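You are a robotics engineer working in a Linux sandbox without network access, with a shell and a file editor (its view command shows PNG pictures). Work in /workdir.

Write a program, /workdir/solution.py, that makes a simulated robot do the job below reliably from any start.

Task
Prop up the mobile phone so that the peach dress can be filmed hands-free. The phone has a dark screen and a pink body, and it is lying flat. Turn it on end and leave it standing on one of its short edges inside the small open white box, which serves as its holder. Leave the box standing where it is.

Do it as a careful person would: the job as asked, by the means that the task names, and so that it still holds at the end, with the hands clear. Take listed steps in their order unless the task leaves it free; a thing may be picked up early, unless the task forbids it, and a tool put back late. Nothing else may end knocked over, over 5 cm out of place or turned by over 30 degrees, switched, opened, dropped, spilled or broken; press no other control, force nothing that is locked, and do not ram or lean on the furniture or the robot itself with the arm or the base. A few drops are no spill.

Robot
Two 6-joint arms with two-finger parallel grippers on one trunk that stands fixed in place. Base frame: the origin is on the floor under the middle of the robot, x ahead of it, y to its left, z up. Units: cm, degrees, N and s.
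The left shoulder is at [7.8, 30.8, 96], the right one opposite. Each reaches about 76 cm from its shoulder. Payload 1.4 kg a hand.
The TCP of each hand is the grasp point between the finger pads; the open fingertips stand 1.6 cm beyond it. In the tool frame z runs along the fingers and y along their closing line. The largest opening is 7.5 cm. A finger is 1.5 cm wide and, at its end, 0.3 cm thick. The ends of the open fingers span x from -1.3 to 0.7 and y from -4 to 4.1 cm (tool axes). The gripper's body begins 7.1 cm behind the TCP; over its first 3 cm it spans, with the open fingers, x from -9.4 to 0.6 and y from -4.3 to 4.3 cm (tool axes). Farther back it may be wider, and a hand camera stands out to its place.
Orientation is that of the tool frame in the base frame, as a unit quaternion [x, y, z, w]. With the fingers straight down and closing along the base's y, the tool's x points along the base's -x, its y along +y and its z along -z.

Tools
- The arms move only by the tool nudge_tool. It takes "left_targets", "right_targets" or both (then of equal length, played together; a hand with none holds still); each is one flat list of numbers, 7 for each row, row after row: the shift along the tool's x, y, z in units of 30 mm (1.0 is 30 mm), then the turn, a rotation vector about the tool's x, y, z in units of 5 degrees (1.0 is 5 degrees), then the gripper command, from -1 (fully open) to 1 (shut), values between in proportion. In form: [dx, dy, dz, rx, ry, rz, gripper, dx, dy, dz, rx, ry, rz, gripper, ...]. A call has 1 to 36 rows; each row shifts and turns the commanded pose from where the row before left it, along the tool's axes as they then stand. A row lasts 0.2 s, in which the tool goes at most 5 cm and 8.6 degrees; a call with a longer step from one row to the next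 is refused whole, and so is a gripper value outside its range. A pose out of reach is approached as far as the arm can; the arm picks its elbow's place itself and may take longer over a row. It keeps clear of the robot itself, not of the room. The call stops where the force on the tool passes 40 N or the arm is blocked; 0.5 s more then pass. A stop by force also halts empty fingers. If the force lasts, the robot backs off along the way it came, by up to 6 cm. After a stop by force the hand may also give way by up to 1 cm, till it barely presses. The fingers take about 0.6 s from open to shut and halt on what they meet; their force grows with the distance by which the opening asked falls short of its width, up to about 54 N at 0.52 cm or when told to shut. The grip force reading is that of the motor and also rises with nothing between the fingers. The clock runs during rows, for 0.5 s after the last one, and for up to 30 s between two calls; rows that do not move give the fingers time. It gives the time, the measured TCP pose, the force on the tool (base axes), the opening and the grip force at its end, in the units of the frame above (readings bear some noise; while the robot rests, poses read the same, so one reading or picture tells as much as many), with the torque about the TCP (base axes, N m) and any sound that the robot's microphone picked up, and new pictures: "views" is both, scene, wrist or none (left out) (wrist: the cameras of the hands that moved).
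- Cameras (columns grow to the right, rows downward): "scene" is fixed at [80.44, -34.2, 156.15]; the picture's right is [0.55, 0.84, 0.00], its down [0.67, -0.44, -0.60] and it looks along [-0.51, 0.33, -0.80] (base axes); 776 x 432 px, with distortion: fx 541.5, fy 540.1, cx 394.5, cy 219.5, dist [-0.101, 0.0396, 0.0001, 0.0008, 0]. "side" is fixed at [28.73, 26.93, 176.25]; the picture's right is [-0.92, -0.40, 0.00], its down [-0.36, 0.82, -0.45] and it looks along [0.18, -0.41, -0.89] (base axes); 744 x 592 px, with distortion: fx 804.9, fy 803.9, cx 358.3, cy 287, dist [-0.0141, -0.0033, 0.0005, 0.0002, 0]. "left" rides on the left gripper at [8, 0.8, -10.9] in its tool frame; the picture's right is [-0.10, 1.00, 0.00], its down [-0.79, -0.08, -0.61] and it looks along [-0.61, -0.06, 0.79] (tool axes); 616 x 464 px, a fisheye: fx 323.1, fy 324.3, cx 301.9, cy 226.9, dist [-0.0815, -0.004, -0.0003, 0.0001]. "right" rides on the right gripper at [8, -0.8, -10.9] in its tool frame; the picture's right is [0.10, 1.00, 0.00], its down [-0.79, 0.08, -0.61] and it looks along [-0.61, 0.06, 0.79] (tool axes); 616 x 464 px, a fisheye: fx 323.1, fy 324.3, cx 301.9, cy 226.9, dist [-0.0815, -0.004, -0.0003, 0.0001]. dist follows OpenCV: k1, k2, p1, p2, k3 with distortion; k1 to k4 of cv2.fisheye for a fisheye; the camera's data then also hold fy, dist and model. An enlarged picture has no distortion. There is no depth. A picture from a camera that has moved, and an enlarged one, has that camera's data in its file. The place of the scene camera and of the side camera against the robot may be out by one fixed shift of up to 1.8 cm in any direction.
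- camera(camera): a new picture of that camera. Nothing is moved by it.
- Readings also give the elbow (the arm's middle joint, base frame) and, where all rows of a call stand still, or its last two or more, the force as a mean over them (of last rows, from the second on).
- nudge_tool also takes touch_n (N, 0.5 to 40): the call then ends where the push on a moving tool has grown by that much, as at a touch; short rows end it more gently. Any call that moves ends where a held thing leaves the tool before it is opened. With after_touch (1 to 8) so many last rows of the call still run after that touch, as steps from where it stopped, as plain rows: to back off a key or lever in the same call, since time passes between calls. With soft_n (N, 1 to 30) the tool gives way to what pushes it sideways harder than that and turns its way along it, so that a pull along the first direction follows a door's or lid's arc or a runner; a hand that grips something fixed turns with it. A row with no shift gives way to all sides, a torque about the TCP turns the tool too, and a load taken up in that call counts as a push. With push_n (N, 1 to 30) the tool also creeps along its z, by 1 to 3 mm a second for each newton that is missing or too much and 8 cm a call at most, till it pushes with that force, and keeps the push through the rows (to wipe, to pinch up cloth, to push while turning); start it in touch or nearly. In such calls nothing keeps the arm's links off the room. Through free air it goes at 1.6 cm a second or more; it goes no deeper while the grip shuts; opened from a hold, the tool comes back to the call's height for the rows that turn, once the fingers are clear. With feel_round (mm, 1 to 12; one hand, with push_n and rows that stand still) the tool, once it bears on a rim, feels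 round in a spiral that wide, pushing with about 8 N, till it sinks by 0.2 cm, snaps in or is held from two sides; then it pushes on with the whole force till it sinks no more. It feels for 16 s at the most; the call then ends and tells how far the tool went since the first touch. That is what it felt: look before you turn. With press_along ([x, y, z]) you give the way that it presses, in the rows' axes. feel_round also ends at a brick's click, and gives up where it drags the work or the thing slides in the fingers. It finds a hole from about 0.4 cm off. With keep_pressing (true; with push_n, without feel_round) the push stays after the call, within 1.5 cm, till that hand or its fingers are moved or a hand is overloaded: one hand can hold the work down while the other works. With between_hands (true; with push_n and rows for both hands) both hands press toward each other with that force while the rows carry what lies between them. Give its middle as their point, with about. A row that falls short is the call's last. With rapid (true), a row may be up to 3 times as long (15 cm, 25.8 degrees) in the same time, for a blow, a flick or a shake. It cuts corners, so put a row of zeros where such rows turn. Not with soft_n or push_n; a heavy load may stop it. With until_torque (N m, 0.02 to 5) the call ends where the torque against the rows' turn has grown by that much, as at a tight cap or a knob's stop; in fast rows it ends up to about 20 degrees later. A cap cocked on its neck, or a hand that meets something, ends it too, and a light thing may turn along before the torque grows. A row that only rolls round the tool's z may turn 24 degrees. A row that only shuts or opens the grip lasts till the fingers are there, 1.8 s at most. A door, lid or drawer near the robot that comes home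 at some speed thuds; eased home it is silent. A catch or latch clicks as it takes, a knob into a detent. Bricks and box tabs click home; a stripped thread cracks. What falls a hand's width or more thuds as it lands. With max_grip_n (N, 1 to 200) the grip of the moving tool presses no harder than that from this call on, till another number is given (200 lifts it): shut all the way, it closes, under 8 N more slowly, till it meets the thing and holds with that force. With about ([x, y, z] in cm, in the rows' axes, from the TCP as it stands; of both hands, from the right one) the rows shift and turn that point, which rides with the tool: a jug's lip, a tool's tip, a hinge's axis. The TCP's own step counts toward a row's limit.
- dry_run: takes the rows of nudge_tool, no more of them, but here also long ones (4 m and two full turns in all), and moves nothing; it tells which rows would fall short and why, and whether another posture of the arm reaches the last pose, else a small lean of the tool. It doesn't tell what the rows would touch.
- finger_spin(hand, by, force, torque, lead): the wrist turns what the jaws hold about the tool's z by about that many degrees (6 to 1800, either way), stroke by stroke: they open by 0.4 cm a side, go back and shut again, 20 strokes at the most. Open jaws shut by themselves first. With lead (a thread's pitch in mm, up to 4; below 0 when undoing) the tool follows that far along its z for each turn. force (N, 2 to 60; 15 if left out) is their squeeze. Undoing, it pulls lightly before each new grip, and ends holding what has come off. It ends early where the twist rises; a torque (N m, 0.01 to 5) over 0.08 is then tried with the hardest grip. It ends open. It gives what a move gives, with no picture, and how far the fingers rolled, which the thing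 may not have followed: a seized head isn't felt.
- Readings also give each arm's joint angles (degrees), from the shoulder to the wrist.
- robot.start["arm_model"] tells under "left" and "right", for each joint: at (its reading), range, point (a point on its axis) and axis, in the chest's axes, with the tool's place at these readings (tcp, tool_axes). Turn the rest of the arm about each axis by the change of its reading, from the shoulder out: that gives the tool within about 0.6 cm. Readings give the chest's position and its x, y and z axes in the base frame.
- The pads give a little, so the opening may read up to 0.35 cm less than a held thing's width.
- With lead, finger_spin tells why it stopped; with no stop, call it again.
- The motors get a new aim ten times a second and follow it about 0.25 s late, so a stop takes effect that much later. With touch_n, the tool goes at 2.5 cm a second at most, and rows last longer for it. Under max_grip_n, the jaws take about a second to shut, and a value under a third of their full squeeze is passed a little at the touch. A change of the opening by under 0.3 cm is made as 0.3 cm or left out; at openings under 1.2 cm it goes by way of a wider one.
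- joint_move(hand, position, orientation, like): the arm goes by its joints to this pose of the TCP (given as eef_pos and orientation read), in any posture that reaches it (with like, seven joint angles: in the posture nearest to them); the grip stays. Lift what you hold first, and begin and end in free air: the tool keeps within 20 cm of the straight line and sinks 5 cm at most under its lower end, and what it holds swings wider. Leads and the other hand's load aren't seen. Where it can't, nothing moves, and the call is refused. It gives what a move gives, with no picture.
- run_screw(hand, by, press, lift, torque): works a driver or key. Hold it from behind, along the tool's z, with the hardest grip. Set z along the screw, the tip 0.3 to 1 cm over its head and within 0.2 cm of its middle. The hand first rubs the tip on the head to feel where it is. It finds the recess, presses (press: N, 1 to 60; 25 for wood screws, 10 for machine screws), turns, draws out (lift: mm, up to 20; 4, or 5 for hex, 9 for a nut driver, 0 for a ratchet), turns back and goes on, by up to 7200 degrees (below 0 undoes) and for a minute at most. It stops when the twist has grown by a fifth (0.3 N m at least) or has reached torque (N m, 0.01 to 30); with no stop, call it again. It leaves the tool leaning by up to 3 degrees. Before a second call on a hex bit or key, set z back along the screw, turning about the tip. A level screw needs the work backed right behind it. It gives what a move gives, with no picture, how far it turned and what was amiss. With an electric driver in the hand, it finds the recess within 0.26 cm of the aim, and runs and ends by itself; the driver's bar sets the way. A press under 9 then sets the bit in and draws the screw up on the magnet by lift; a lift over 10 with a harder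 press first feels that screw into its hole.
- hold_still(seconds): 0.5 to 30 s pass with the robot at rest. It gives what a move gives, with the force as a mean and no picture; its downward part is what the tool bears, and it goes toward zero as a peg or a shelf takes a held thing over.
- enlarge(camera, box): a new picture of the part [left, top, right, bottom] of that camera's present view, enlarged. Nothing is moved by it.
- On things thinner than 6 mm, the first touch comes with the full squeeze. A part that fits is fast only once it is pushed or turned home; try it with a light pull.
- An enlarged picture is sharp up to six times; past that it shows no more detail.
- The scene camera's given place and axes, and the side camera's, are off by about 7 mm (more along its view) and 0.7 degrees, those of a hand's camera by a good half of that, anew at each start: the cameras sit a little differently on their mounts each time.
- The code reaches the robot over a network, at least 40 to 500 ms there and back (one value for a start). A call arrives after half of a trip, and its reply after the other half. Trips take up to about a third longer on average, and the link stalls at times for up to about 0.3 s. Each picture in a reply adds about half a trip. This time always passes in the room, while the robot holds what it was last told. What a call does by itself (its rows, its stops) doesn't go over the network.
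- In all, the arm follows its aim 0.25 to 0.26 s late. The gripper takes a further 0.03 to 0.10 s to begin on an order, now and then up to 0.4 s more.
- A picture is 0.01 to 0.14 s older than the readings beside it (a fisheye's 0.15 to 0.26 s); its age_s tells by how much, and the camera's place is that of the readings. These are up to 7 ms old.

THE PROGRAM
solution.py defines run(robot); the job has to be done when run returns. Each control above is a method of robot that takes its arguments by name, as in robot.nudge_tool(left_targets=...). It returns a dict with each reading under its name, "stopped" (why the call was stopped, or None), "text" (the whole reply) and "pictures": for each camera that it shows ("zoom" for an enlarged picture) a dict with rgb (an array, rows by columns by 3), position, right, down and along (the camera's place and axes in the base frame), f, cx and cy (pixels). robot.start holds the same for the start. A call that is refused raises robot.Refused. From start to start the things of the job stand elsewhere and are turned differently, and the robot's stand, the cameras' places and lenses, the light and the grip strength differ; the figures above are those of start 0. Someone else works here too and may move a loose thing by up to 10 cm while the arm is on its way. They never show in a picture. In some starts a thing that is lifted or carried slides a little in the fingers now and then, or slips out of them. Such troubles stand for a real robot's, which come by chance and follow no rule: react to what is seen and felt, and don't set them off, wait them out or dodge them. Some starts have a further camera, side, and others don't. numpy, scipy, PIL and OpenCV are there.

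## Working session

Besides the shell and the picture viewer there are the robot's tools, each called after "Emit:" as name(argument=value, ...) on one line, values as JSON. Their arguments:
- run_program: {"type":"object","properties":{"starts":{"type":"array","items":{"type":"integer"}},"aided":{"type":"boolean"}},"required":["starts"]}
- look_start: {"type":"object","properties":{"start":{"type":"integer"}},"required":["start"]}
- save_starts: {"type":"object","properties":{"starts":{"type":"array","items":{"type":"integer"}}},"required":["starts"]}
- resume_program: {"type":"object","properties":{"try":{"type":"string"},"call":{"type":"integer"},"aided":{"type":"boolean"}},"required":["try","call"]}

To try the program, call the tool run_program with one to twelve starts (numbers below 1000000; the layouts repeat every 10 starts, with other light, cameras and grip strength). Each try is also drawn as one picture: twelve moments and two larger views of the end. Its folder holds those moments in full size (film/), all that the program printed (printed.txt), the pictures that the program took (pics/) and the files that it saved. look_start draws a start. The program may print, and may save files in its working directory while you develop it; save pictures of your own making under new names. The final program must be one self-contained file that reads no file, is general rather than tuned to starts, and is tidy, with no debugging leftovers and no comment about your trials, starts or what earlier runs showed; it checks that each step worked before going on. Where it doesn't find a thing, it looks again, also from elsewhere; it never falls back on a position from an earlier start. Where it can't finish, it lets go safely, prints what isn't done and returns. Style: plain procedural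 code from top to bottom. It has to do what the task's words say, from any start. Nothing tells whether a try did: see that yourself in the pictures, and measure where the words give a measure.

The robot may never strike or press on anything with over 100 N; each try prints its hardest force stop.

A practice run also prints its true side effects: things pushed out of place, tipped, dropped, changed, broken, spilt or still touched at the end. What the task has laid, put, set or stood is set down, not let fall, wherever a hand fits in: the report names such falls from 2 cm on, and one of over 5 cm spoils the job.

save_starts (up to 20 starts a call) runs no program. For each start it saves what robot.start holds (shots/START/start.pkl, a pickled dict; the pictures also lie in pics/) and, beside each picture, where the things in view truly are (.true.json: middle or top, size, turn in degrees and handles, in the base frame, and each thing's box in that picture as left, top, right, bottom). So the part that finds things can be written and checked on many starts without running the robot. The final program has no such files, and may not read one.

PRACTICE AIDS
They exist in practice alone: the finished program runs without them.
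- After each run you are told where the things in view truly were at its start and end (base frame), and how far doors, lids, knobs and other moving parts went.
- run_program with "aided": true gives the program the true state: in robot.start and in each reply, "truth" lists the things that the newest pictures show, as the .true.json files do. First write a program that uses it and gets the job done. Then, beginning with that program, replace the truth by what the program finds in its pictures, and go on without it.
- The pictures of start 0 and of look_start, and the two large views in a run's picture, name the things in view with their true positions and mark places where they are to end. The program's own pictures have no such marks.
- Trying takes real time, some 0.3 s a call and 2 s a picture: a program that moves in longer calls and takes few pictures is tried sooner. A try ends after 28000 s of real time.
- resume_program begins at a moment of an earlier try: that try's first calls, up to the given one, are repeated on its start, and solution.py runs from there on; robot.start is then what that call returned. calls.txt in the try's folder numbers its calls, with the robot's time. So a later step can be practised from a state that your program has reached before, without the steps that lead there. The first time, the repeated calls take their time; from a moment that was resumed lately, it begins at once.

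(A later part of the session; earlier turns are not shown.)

```bash
cd /workdir && cat build.sh && cat src/a_geometry.py src/b_arm.py src/c_plan.py
```

```text
#!/bin/bash
cd /workdir/src
cat [a-g]_*.py > /tmp/m_plain.py
grep -v '#D$' /tmp/m_plain.py > /workdir/final.py
cat /tmp/m_plain.py z_debug.py > /workdir/dev/m.py
if [ "$1" = final ]; then cp /workdir/final.py /workdir/solution.py; else cp /workdir/dev/m.py /workdir/solution.py; fi
python3 -m py_compile /workdir/solution.py /workdir/final.py && wc -l /workdir/final.py
"""Stand the phone on its bottom edge in the white box.

One hand takes the phone by its width, the other takes it over by its faces at the camera end and
lowers it into the box. Poses are 4 x 4 frames in cm. The phone's x points to its camera end and its z out
of the screen; the box's x runs along its short side and its z up.
"""
import itertools

import cv2
import numpy as np
from scipy.ndimage import gaussian_filter1d
from scipy.spatial.transform import Rotation

X, Y, Z = np.eye(3)
HANDS = ("left", "right")
OTHER = {"left": "right", "right": "left"}

# Half sizes of the things, and heights in the room.
PHONE = np.array([7.4, 3.65, 0.42])
SCREEN = np.array([6.99, 3.29, 0.56])
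BOX = np.array([3.1, 4.6, 4.85])
WALL = 0.3
INSIDE = 2 * BOX[2] - WALL
TABLE = 80.0
REST = 4.1
CLUTTER = TABLE + 8.0

# The arms: link lengths, joint ranges and the jaws' full opening.
UPPER_ARM, FOREARM, WRIST = 26.4, 25.22, 7.37
WRIST_TO_TCP = np.array([4.43, 0, 16.69])
ELBOW_STRAIGHT = np.radians(13.75)
JOINT_MIN = np.array([-148, -88, 2, -88, 2, -118.0])
JOINT_MAX = np.array([173, 118, 175, 88, 178, 118.0])
OPEN, AJAR = 7.5, 4.0
GAZE = np.array([-0.61, 0, 0.79])

state = {}


# ---------------------------------------------------------------- geometry

def unit(v):
    return v / np.maximum(np.linalg.norm(v, axis=-1, keepdims=True), 1e-9)


def frame(axes=np.eye(3), place=(0, 0, 0)):
    axes, place = np.asarray(axes, float), np.asarray(place, float)
    pose = np.zeros(np.broadcast_shapes(axes.shape[:-2], place.shape[:-1]) + (4, 4))
    pose[..., :3, :3], pose[..., :3, 3], pose[..., 3, 3] = axes, place, 1
    return pose


def inverse(pose):
    axes = np.swapaxes(pose[..., :3, :3], -1, -2)
    return frame(axes, -(axes @ pose[..., :3, 3:])[..., 0])


def apply(pose, points):
    points = np.asarray(points, float)
    if points.ndim == 1:
        return pose[..., :3, :3] @ points + pose[..., :3, 3]
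    return points @ np.swapaxes(pose[..., :3, :3], -1, -2) + pose[..., None, :3, 3]


def turn(degrees):
    return Rotation.from_rotvec(np.radians(degrees)).as_matrix()


def turn_of(axes):
    return np.degrees(Rotation.from_matrix(axes).as_rotvec())


def shifted(pose, shift):
    return frame(place=shift) @ pose


def angle_between(a, b):
    return np.degrees(np.arccos(np.clip(unit(a) @ unit(b), -1, 1)))


def heading(direction):
    return np.degrees(np.arctan2(direction[1], direction[0]))


# ---------------------------------------------------------------- the arms' model

def shoulder(hand):
    return np.array([6.0, 30.0 if hand == "left" else -30.0, 96.0])


def joints(hand, pose):
    """Joint angles for tool poses, and the degrees to spare before a limit (below 0: out of reach)."""
    side = np.sign(shoulder(hand)[1])
    wrist = apply(pose, -WRIST_TO_TCP) - shoulder(hand)
    out = unit(wrist * [1, 1, 0])
    x, y, z = (pose[..., :3, k] for k in range(3))
    pitch = np.arctan2((z * out).sum(-1), z[..., 2]) % (2 * np.pi)
    swing = np.arcsin(np.clip((z * np.cross(Z, out)).sum(-1), -1, 1))
    hinge = np.sin(pitch)[..., None] * Z - np.cos(pitch)[..., None] * out
    roll = np.arctan2((y * hinge).sum(-1), -(x * hinge).sum(-1))
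    u = (wrist * out).sum(-1) - 2.0 - WRIST * np.sin(pitch)
    v = wrist[..., 2] - WRIST * np.cos(pitch)
    span = np.hypot(u, v)
    bend = np.arccos(np.clip((span ** 2 - UPPER_ARM ** 2 - FOREARM ** 2) / (2 * UPPER_ARM * FOREARM), -1, 1))
    lift = np.arctan2(u, v) - np.arctan2(FOREARM * np.sin(bend), UPPER_ARM + FOREARM * np.cos(bend))
    elbow = bend + ELBOW_STRAIGHT
    angles = np.degrees(np.stack([-side * np.arctan2(out[..., 1], out[..., 0]), lift, elbow,
                                  pitch - lift - elbow, np.pi / 2 + side * swing, -side * roll], -1))
    spare = np.minimum(angles - JOINT_MIN, JOINT_MAX - angles).min(-1)
    return angles, np.minimum(spare, 5 * (UPPER_ARM + FOREARM - span))


def links(hand, angles):
    """The tool pose for joint angles, and points along the arm from the elbow to the wrist's motor."""
    side = np.sign(shoulder(hand)[1])
    base, lift, elbow, flex, swing, roll = np.radians(np.moveaxis(angles, -1, 0))[..., None]
    out = np.cos(base) * X - side * np.sin(base) * Y
    upper, fore, along, hinge = (np.sin(a) * out + np.cos(a) * Z for a in (
        lift, lift + elbow - ELBOW_STRAIGHT, lift + elbow + flex, lift + elbow + flex - np.pi / 2))
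    start = shoulder(hand) + 2.0 * out + UPPER_ARM * upper
    wrist = start + FOREARM * fore + WRIST * along
    z = np.sin(swing) * along - side * np.cos(swing) * np.cross(Z, out)
    y = -side * np.sin(roll) * hinge - np.cos(roll) * np.cross(z, hinge)
    axes = np.stack([np.cross(y, z), y, z], -1)
    points = [start + k * FOREARM * fore for k in (0, 0.35, 0.7, 1)] + [wrist, wrist + 6 * hinge]
    return frame(axes, wrist + axes @ WRIST_TO_TCP), np.stack(points, -2)


def hand_balls(opening):
    """Balls (x, y, z, radius) that cover a hand above its fingertips, in the tool frame."""
    half = opening / 2
    side = [(-2, half + 1, -5, 2.4), (-7.5, half + 1.3, -6.8, 1.6), (-2, 2, -9.3, 2.7), (-7, 2, -9.3, 2.7)]
    middle = [(-4.4, 0, -13, 3.5), (8.5, 0, -11.5, 1.8), (3.5, 0, -12.5, 1.2)]
    return np.array(side + [(x, -y, z, r) for x, y, z, r in side] + middle)


def arm_balls(hand, pose, opening=OPEN):
    """Centres and radii of balls that cover an arm at these tool poses."""
    balls = hand_balls(opening)
    points = links(hand, joints(hand, pose)[0])[1]
    return np.concatenate([apply(pose, balls[:, :3]), points], -2), np.r_[balls[:, 3], np.full(6, 4.2)]


def gap(first, second):
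    distance = np.linalg.norm(first[0][..., :, None, :] - second[0][..., None, :, :], axis=-1)
    return (distance - first[1][:, None] - second[1]).min((-1, -2))


def room(balls, box, floor):
    """How far the balls keep off the box, off the robot's chest and above the given height."""
    centres, radii = balls
    to_box = np.linalg.norm(np.maximum(np.abs(apply(inverse(box), centres)) - BOX, 0), axis=-1)
    to_chest = np.maximum(centres[..., 0] - 14, centres[..., 2] - 100)
    return (np.min([to_box, to_chest, centres[..., 2] - floor], 0) - radii).min(-1)


def ease(hand, poses, box, floor):
    """The lesser of the reach and the room (cm) to spare; 3 and more is comfortable."""
    return np.minimum(joints(hand, poses)[1] / 3, room(arm_balls(hand, poses), box, floor))


# ---------------------------------------------------------------- planning

def width_grasp(along, tilt, flip):
    """The tool in the phone's frame, with the fingers on the two long edges."""
    return frame(turn(tilt * Y) @ np.diag([flip, -flip, -1]), along * X)


def face_grasp(tilt, flip):
    """The tool in the phone's frame, with the fingers on the screen and the back at the camera end."""
    return frame(turn(tilt * Z) @ np.stack([-flip * Y, flip * Z, -X], 1), 5.2 * X)


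def backed(pose, distance):
    return pose @ frame(place=-distance * Z)


def rolled(hand, phone, grasp, roll):
    """A width grasp on the lying phone, rolled so that the finger nearer to the shoulder is the lower."""
    near = np.sign((shoulder(hand) - phone[:3, 3]) @ phone[:3, 1])
    return phone @ frame(turn(-near * np.sign(phone[2, 2]) * roll * X)) @ grasp


def over(pose):
    """Where a hand waits and looks before it goes down to this pose."""
    return shifted(pose, 5 * Z - 9 * pose[:3, :3] @ GAZE)


def peeking(phone, hold):
    """Where a hand looks at the screen from the side before it takes the phone with this face grasp."""
    slant = frame(turn(28 * unit(np.cross(apply(hold, -20 * Z + 8 * X), Z))))
    return phone @ slant @ backed(hold, 13)


def standing(way, height):
    """The phone in the box's frame, with its foot this high over the floor; way is (facing, lean)."""
    axes = turn(way[0] * Z) @ turn(way[1] * Y) @ np.stack([Z, -Y, X], 1)
    depth = np.clip(1 - height / INSIDE, 0, 1)
    foot = depth * (1.1 * np.sign(axes[0, 0]) - INSIDE * axes[0, 0]) * X + (WALL - BOX[2] + height) * Z
    return frame(axes, foot + PHONE[0] * axes[:, 0])


def best_put(hand, grasp, box):
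    """(merit, way) of the best way to stand a phone held like this in the box."""
    ways = list(itertools.product((0, -12, 12, 180, 168, 192), (-4, 4, -9, 9)))
    phones = box @ np.array([[standing(way, height) for height in (0, 7, 13)] for way in ways])
    poses = np.concatenate([phones @ grasp, backed(phones[:, :1] @ grasp, 6)], 1)
    merit = np.minimum(ease(hand, poses, box, CLUTTER - 2).min(1), 4)
    merit -= [0.3 * (facing % 180 != 0) + 0.1 * abs(lean + 4) ** 0.5 for facing, lean in ways]
    merit -= 0.6 * (phones[:, 0, :3, 2] @ (state["dress"] - box[:3, 3]) > 0)
    return merit.max(), ways[merit.argmax()]


def meeting_places(near=None):
    """Poses of the phone low over the middle of the table: of all kinds, or near a given one."""
    random = np.random.default_rng(0)
    if near is None:
        axes = Rotation.from_quat(random.normal(size=(12000, 4))).as_matrix()
        places = random.uniform([44, -12, CLUTTER], [54, 12, CLUTTER + 16], (12000, 3))
    else:
        axes = turn(random.normal(size=(3000, 3)) * 10) @ near[:3, :3]
        places = near[:3, 3] + random.normal(size=(3000, 3)) * 2.5
    places[:, 0] = np.maximum(places[:, 0], 44)
    places[:, 2] = np.maximum(places[:, 2], CLUTTER + 2 + np.abs(axes[:, 2] * PHONE).sum(1))
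    return frame(axes, places)


def best_meeting(giver, grasp, start, box, phones):
    """(merit, the phone's pose, the taker's grasp) of the best hand-over that leads on to the box."""
    taker = OTHER[giver]
    reach = np.min([joints(giver, backed(phones @ grasp, back))[1] for back in (0, 6)], 0) / 3
    phones, reach = phones[reach > 2], reach[reach > 2]
    giving = arm_balls(giver, phones @ grasp)
    spare = np.minimum(np.minimum(reach, 4), room(giving, box, CLUTTER))
    effort = np.abs(joints(giver, phones @ grasp)[0] - joints(giver, start)[0]).max(1) / 120 + (phones[:, 2, 3] - CLUTTER) / 15
    best = (-np.inf, None, None)
    for hold, merit, way in state["holds"][taker]:
        if merit < best[0]:
            break
        poses = np.array([phones @ hold, backed(phones @ hold, 8), peeking(phones, hold)])
        reach = joints(taker, poses)[1].min(0) / 3
        able = reach > 2
        if not able.any():
            continue
        taking, looking = arm_balls(taker, poses[0, able], AJAR), arm_balls(taker, poses[2, able])
        onward = joints(taker, phones[able] @ hold)[0] - joints(taker, box @ standing(way, 13) @ hold)[0]
        other = (giving[0][able], giving[1])
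        merits = np.min([spare[able], reach[able], room(taking, box, CLUTTER), room(looking, box, CLUTTER),
                         2 + gap(taking, other), gap(looking, other) - 1], 0)
        merits += merit - 4 - effort[able] - np.abs(onward).max(1) / 200
        if merits.max() > best[0]:
            best = (merits.max(), phones[able][merits.argmax()], hold)
    return best


def rank_holds(box):
    """For each hand, its face grasps with their merit and way for this box, the best first."""
    holds = [face_grasp(tilt, flip) for tilt in range(-60, 61, 10) for flip in (1, -1)]
    ranked = {hand: sorted(((hold, *best_put(hand, hold, box)) for hold in holds), key=lambda item: -item[1])
              for hand in HANDS}
    return {hand: [item for item in ranked[hand] if item[1] > -1] for hand in HANDS}


def best_rolls(hand, phone, grasp, box):
    """(merit, roll on the way down, roll at the grip): more roll reaches farther, but grips less squarely."""
    ways_down, grips = [], []
    for roll in (10, 13, 16):
        pose = rolled(hand, phone, grasp, roll)
        poses = np.array([pose, shifted(pose, 5 * Z), over(pose)])
        ways_down.append((min(joints(hand, poses)[1].min() / 3 - 2, 4) - (roll - 10) / 4, roll))
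    for roll in (0, 4, 7):
        pose = rolled(hand, phone, grasp, roll)
        grips.append((min(joints(hand, pose)[1] / 3 + 1, room(arm_balls(hand, pose), box, TABLE - 1), 4) - roll / 6, roll))
    return min(max(ways_down)[0], max(grips)[0]), max(ways_down)[1], max(grips)[1]


def best_pick(phone, box):
    """(merit, hand, grasp) of the best width grasp on the lying phone."""
    best = (-np.inf, None, None)
    upside, meetings = frame(turn(180 * (phone[2, 2] < 0) * X)), meeting_places()
    for hand, along, tilt, flip in itertools.product(HANDS, (-2.5, -0.5), (-30, -15, 0, 10, 20, 30, 38), (1, -1)):
        grasp = upside @ width_grasp(along, tilt, flip)
        merit = best_rolls(hand, phone, grasp, box)[0]
        if merit > max(best[0], -1):
            merit += 0.3 * (best_meeting(hand, grasp, phone @ grasp, box, meetings)[0] - 4)
            if merit > best[0]:
                best = (merit, hand, grasp)
    return best


def best_watch(hand, target, across, box, others):
    """A pose from which a hand's camera sees the target, best along the given direction, clear of the other arm."""
    side = np.sign(shoulder(hand)[1])
    places = np.array(list(itertools.product(range(26, 56, 6), side * np.arange(-6, 43, 6), (98, 104, 110))))
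    z = unit(target - places)
    y = unit(np.cross(Z, z))
    poses = frame(np.stack([np.cross(y, z), y, z], -1), places)
    poses = np.concatenate([poses @ frame(turn(roll * Z)) for roll in (0, -50, 50, 180)])
    sight = target - apply(poses, 8 * X - 11 * Z)
    balls = arm_balls(hand, poses)
    merit = np.min([np.full(len(poses), 4), ease(hand, poses, box, CLUTTER + 2)]
                   + [gap(balls, arm_balls(OTHER[hand], pose)) - 5 for pose in others], 0)
    merit += np.abs(unit(sight) @ across) - np.abs(np.linalg.norm(sight, axis=1) - 36) / 15
    merit -= np.abs(unit(sight)[:, 2] + 0.55) * 3 + np.abs(joints(hand, poses)[0] - joints(hand, tool(hand))[0]).max(1) / 150
    return poses[merit.argmax()]
```

```bash
cd /workdir && cat src/d_vision.py src/e_motion.py
```

```text
# ---------------------------------------------------------------- pictures and edge models

def project(view, points):
    seen = (np.asarray(points, float) - view["position"]) @ np.array([view["right"], view["down"], view["along"]]).T
    k = view.get("dist")
    if k is not None and view.get("model") == "fisheye":
        radius = np.hypot(seen[..., 0], seen[..., 1]) + 1e-9
        angle = np.arctan2(radius, seen[..., 2])
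        scale = angle * np.polyval([*k[3::-1], 1], angle ** 2) / radius
        x, y = seen[..., 0] * scale, seen[..., 1] * scale
    else:
        x, y = (seen[..., i] / np.maximum(seen[..., 2], 1e-3) for i in (0, 1))
        if k is not None:
            r2 = np.minimum(x * x + y * y, 1.5)
            scale = np.polyval([k[4], k[1], k[0], 1], r2)
            x, y = (x * scale + 2 * k[2] * x * y + k[3] * (r2 + 2 * x * x),
                    y * scale + 2 * k[3] * x * y + k[2] * (r2 + 2 * y * y))
    return np.stack([view["f"] * x + view["cx"], view.get("fy", view["f"]) * y + view["cy"]], -1)


def in_picture(view, pixels):
    return ((pixels > 2) & (pixels < np.array(view["rgb"].shape[1::-1]) - 3)).all(-1)


def colours(view, pixels):
    pixels = np.clip(pixels, -1e4, 1e4).astype(np.float32)
    return cv2.remap(view["rgb"].astype(np.float32), pixels[..., 0], pixels[..., 1], cv2.INTER_LINEAR,
                     borderMode=cv2.BORDER_REPLICATE)


def moved(view, pose):
    """The same picture, with its camera moved by the pose."""
    axes = {key: pose[:3, :3] @ view[key] for key in ("right", "down", "along")}
    return dict(view, position=apply(pose, view["position"]), **axes)


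def edge(start, end, out, dark_inside, spacing=0.4):
    """Rows of (point, direction, outward direction, whether the inner side is the darker) along an edge."""
    count = int(np.linalg.norm(end - start) / spacing)
    points = start + np.linspace(0.06, 0.94, count)[:, None] * (end - start)
    return np.c_[points, np.tile(np.r_[unit(end - start), out, dark_inside], (count, 1))]


def outline(half, rounding, eye):
    """The outline of a block with rounded edges, as seen from the eye."""
    edges, core = [], half - rounding
    for k, si, sj in itertools.product(range(3), (1, -1), (1, -1)):
        i, j, axis = (k + 1) % 3, (k + 2) % 3, np.eye(3)[k]
        if half[k] > 1 and (si * eye[i] > core[i]) != (sj * eye[j] > core[j]):
            middle = np.zeros(3)
            middle[i], middle[j] = si * core[i], sj * core[j]
            out = unit(np.cross(axis, eye - middle))
            out *= np.sign(out[i] * si + out[j] * sj)
            middle += rounding * out
            edges.append(edge(middle - core[k] * axis, middle + core[k] * axis, out, 0))
    return edges


def top_rim(half):
    return [edge(half * (out + Z - along), half * (out + Z + along), out, 1)
            for out, along in ((X, Y), (-X, Y), (Y, X), (-Y, X))]


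def phone_edges(eye):
    return np.vstack(outline(PHONE, 0.34, eye) + (top_rim(SCREEN) if unit(eye)[2] > 0.2 else []))


def box_edges(eye):
    return np.vstack(outline(BOX, 0.05, eye) + top_rim(BOX - [WALL, WALL, 0]))


def finger_edges(eye):
    """The outline of the open fingers, as their own camera sees them."""
    lines = [((0.2, 0, 1.63), (-0.55, 0, 1.63)), ((-0.93, 0, 1.29), (-1.81, 0, 0.31)),
             ((-2.12, 0, -0.14), (-2.76, 0, -1.17)), ((0.5, 0.27, 1.4), (0.5, 0.7, -1.0)),
             ((0.5, 0.84, -1.6), (0.5, 1.43, -2.8))]
    edges = []
    for side, line in itertools.product((1, -1), np.array(lines)):
        start, end = (line + OPEN / 2 * Y) * [1, side, 1]
        edges.append(edge(start, end, side * Y if line[0, 1] else Z - X, 1, np.linalg.norm(end - start) / 8.5))
    return np.vstack(edges)


def edge_clues(view, model, pose, spread):
    """For each point of a model: how the pose moves it across its edge, and the edges found near it."""
    edges = model(apply(inverse(pose), view["position"]))
    points = apply(pose, edges[:, :3])
    visible = in_picture(view, project(view, points))
    if "hides" in view:
        visible &= ~view["hides"](view["position"], points)
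    if visible.sum() < 8:
        return np.zeros((0, 6)), np.zeros((0, 5)), np.zeros((0, 5)), np.zeros((0, 1))
    edges, points = edges[visible], points[visible]
    pixels = project(view, points)
    along = project(view, points + 0.05 * edges[:, 3:6] @ pose[:3, :3].T) - pixels
    length, along = np.linalg.norm(along, axis=1)[:, None], unit(along)
    across = along[:, ::-1] * [-1, 1]
    slope = np.stack([100 * ((project(view, points + 0.01 * e) - pixels) * across).sum(1) for e in (X, Y, Z)], 1)
    outward = np.sign((slope * (edges[:, 6:9] @ pose[:3, :3].T)).sum(1))[:, None]
    across, slope = across * outward, slope * outward
    effect = np.c_[slope, np.radians(np.cross(points - pose[:3, 3], slope))] * spread
    reach = int(min(150, 6 + 2.5 * np.linalg.norm(effect, axis=1).max()))
    steps = np.arange(-reach, reach + 1.0)
    scan = pixels[:, None] + steps[:, None] * across[:, None]
    profile = sum(colours(view, scan + k * along[:, None]) for k in (-1.5, 0, 1.5)) / 3
    change = gaussian_filter1d(profile, 1.0, axis=1, order=1)
    contrast = np.linalg.norm(change, axis=2) * ((edges[:, 9:] == 0) | (change.sum(2) > 0))
    inner = contrast[:, 1:-1]
    peaks = inner * ((inner > contrast[:, :-2]) & (inner >= contrast[:, 2:]))
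    best = np.argsort(-peaks, axis=1)[:, :5]
    before, at, after = (np.take_along_axis(contrast, best + k, 1) for k in range(3))
    offset = steps[best + 1] + np.clip(0.5 * (before - after) / np.minimum(before - 2 * at + after, -1e-6), -0.5, 0.5)
    peaks = np.take_along_axis(peaks, best, 1)
    noise = np.hypot(0.5, 0.03 * np.linalg.norm(slope, axis=1))[:, None]
    return effect / noise, offset / noise, peaks / (peaks + 8), np.minimum(length / np.percentile(length, 70), 1)


def fit(views, model, pose, spread):
    """The pose at which an edge model suits the pictures best, and how well (0 to 1).

    spread: how far off the given pose may be, in cm along and in degrees about the base's axes."""
    random, spread, total = np.random.default_rng(0), np.array(spread, float), np.zeros(6)
    for tries, size in ((150, 1.0), (10, 0.2), (1, 0.04)):
        clues = [edge_clues(view, model, pose, spread * size) for view in views]
        effect, offset, weight, worth = (np.vstack(part) for part in zip(*clues))
        if len(effect) < 25:
            return pose, 0.0
        guesses = random.normal(size=(tries, 6)) * size
        guesses[0] = 0
        widest = max(1.5, 0.3 * np.sqrt((effect ** 2).sum(1).mean()))
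        effect = effect / size
        products = (effect[:, :, None] * effect[:, None]).reshape(-1, 36)
        for width in np.geomspace(widest, 1.0, 12):
            share = weight * np.exp(-0.5 * ((offset - (guesses @ effect.T)[..., None]) / width) ** 2)
            share *= 0.25 * worth / width ** 2 / (0.15 + share.sum(2, keepdims=True))
            normal = (share.sum(2) @ products).reshape(-1, 6, 6) + np.eye(6)
            guesses = np.linalg.solve(normal, ((share * offset).sum(2) @ effect - total)[..., None])[..., 0]
        match = (weight * np.exp(-0.5 * ((offset - (guesses @ effect.T)[..., None]) / 1.5) ** 2)).max(2) @ worth[:, 0]
        best = np.argmax(match - ((guesses + total) ** 2).sum(1))
        total, step = total + guesses[best], guesses[best] * spread
        pose = frame(turn(step[3:]) @ pose[:3, :3], pose[:3, 3] + step[:3])
    return pose, match[best] / worth.sum()


def rectangles(view, height, half, count):
    """The likeliest places (x, y, yaw) of a level rectangle at this height over the table's near part."""
    cell = 0.25
    x, y = np.meshgrid(np.arange(28, 85, cell), np.arange(-64, 56, cell), indexing="ij")
    pixels = project(view, np.stack([x, y, np.full_like(x, height)], -1))
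    dx, dy = np.gradient(cv2.GaussianBlur(colours(view, pixels), (0, 0), 0.8), axis=(0, 1))
    xx, xy, yy = ((a * b).sum(2) * in_picture(view, pixels) for a, b in ((dx, dx), (dx, dy), (dy, dy)))
    kx, ky = np.meshgrid(*[np.arange(-36, 37) * cell] * 2, indexing="ij")
    yaws, scores = np.arange(0, 180, 5), []
    for c, s in zip(np.cos(np.radians(yaws)), np.sin(np.radians(yaws))):
        place = np.abs([c * kx + s * ky, c * ky - s * kx])
        change = np.sqrt(np.abs([xx * c * c + 2 * xy * c * s + yy * s * s, xx * s * s - 2 * xy * c * s + yy * c * c]))
        score = 1
        for i in (0, 1):
            lines = np.maximum(change[i] - 1.5 * change[1 - i], 0)
            lines = cv2.dilate((lines / (lines + 5)).astype(np.float32), np.ones((3, 3)))
            sides = (np.abs(place[i] - half[i]) < 0.7 * cell) & (place[1 - i] < half[1 - i])
            score = score * cv2.filter2D(lines, -1, (sides / sides.sum()).astype(np.float32),
                                         borderType=cv2.BORDER_CONSTANT)
        scores.append(score)
    best, which, found = np.max(scores, 0), np.argmax(scores, 0), []
    for _ in range(count):
        i, j = np.unravel_index(best.argmax(), best.shape)
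        found.append((x[i, j], y[i, j], yaws[which[i, j]]))
        best[max(i - 8, 0):i + 9, max(j - 8, 0):j + 9] = 0
    return found


def tint(view, pose, points):
    """The median log of red / green, of blue / green and of green at points of a thing."""
    logs = np.log(colours(view, project(view, apply(pose, points))[None])[0] + 5)
    return np.median(logs - logs[:, 1:2] * [1, 0, 1], 0)


def key_contrast(view, phone, end):
    """How clearly the record key's ring shows at one end (1 or -1) of the screen."""
    angles = np.linspace(0, 2 * np.pi, 16, endpoint=False)
    circle = np.c_[np.cos(angles), np.sin(angles), 0 * angles]
    middles = [(end * 5.8 + dx, dy, SCREEN[2]) for dx in (-0.3, -0.15, 0, 0.15, 0.3) for dy in (-0.15, 0, 0.15)]
    ring, around = (np.log(colours(view, project(view, apply(phone, np.array(middles)[:, None] + r * circle))).mean(2) + 10)
                    for r in (0.45, 0.85))
    return np.abs(np.median(ring - around, 1)).max()


# ---------------------------------------------------------------- moving

def call(name, **arguments):
    reply = getattr(state["robot"], name)(**arguments)
    state["now"].update(reply)
    return reply


def tool(hand):
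    now = state["now"]
    return frame(Rotation.from_quat(now[hand + "_orientation"]).as_matrix(), now[hand + "_eef_pos"])


def follow(hand, poses, pace=2.0, **options):
    """Move the tool from where it is through these poses, pace cm a row. False if it was stopped."""
    rows, last = [], tool(hand)
    for pose in poses:
        step = inverse(last) @ pose
        shift, spin = step[:3, 3], turn_of(step[:3, :3])
        count = int(max(np.linalg.norm(shift) / pace, np.linalg.norm(spin) / 7)) + 1
        rows += [[*turn(-spin * k / count) @ shift / count / 3, *spin / count / 5, state["jaws"][hand]] for k in range(count)]
        last = pose
    for first in range(0, len(rows), 36):
        reply = call("nudge_tool", **{hand + "_targets": np.ravel(rows[first:first + 36]).tolist()}, **options)
        if reply["stopped"]:
            log("stopped", hand, reply["stopped"])  #D
            return False
    return True


def set_jaws(hand, opening):
    state["jaws"][hand] = 1 - 2 * opening / OPEN
    call("nudge_tool", **{hand + "_targets": [0, 0, 0, 0, 0, 0, state["jaws"][hand]] * 2})
    return state["now"][hand + "_opening"]


def burden(hand, poses):
    """Balls that cover an arm with its fingertips and with the phone, if it holds that."""
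    centres, radii = arm_balls(hand, poses, state["now"][hand + "_opening"])
    points = np.array([[-0.5, 4, 0.5], [-0.5, -4, 0.5]])
    if state["grasps"][hand] is not None:
        points = apply(inverse(state["grasps"][hand]), np.array(list(itertools.product((-1, 0, 1), (-1, 1), (0,)))) * PHONE)
    return np.concatenate([centres, apply(poses, points)], -2), np.r_[radii, np.ones(len(points))]


def travel(hand, goal, box):
    """Go to a pose joint by joint, on an arc that keeps off the box, the clutter and the other arm."""
    start, other = tool(hand), burden(OTHER[hand], tool(OTHER[hand]))
    first, last = joints(hand, start)[0], joints(hand, goal)[0]
    sweep = links(hand, first + np.linspace(0, 1, 21)[:, None] * (last - first))[0]
    steps = inverse(sweep[:-1]) @ sweep[1:]
    rows = np.maximum(np.linalg.norm(steps[:, :3, 3], axis=1) / 2.5, np.linalg.norm(turn_of(steps[:, :3, :3]), axis=1) / 5.5)
    share = np.linspace(0, 1, int(25 * rows.max()) + 3)
    share = 0.5 * share + 0.25 * (1 - np.cos(np.pi * share))
    direct = links(hand, first + share[:, None] * (last - first))[0]
    inward = unit((shoulder(hand) - direct[:, :3, 3]) * [1, 1, 0])
    arcs = []
    for rise, pull in itertools.product((0, 3, 6, 10, 15), (0, 6, 12)):
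        poses = shifted(direct, np.sin(np.pi * share)[:, None] ** 0.7 * (rise * Z + pull * inward))
        balls = burden(hand, poses)
        spare = np.min([joints(hand, poses)[1], room(balls, box, CLUTTER), gap(balls, other)], 0)
        wanted = np.minimum(2.5, np.minimum(spare[0] + 6 * share, spare[-1] + 6 * (1 - share)))
        arcs.append(((spare - wanted).min() - (rise + pull) / 20, rise, pull, poses))
    merit, rise, pull, poses = max(arcs, key=lambda arc: arc[0])
    log("travel", hand, "%.1f" % merit, rise, pull, len(poses))  #D
    return follow(hand, [*poses[1:-1], goal], pace=4)


def park(hand, box):
    goal = frame(np.diag([-1, 1, -1]), [27, 1.25 * shoulder(hand)[1], 101])
    if np.linalg.norm(tool(hand)[:3, 3] - goal[:3, 3]) > 4:
        travel(hand, goal, box)
```

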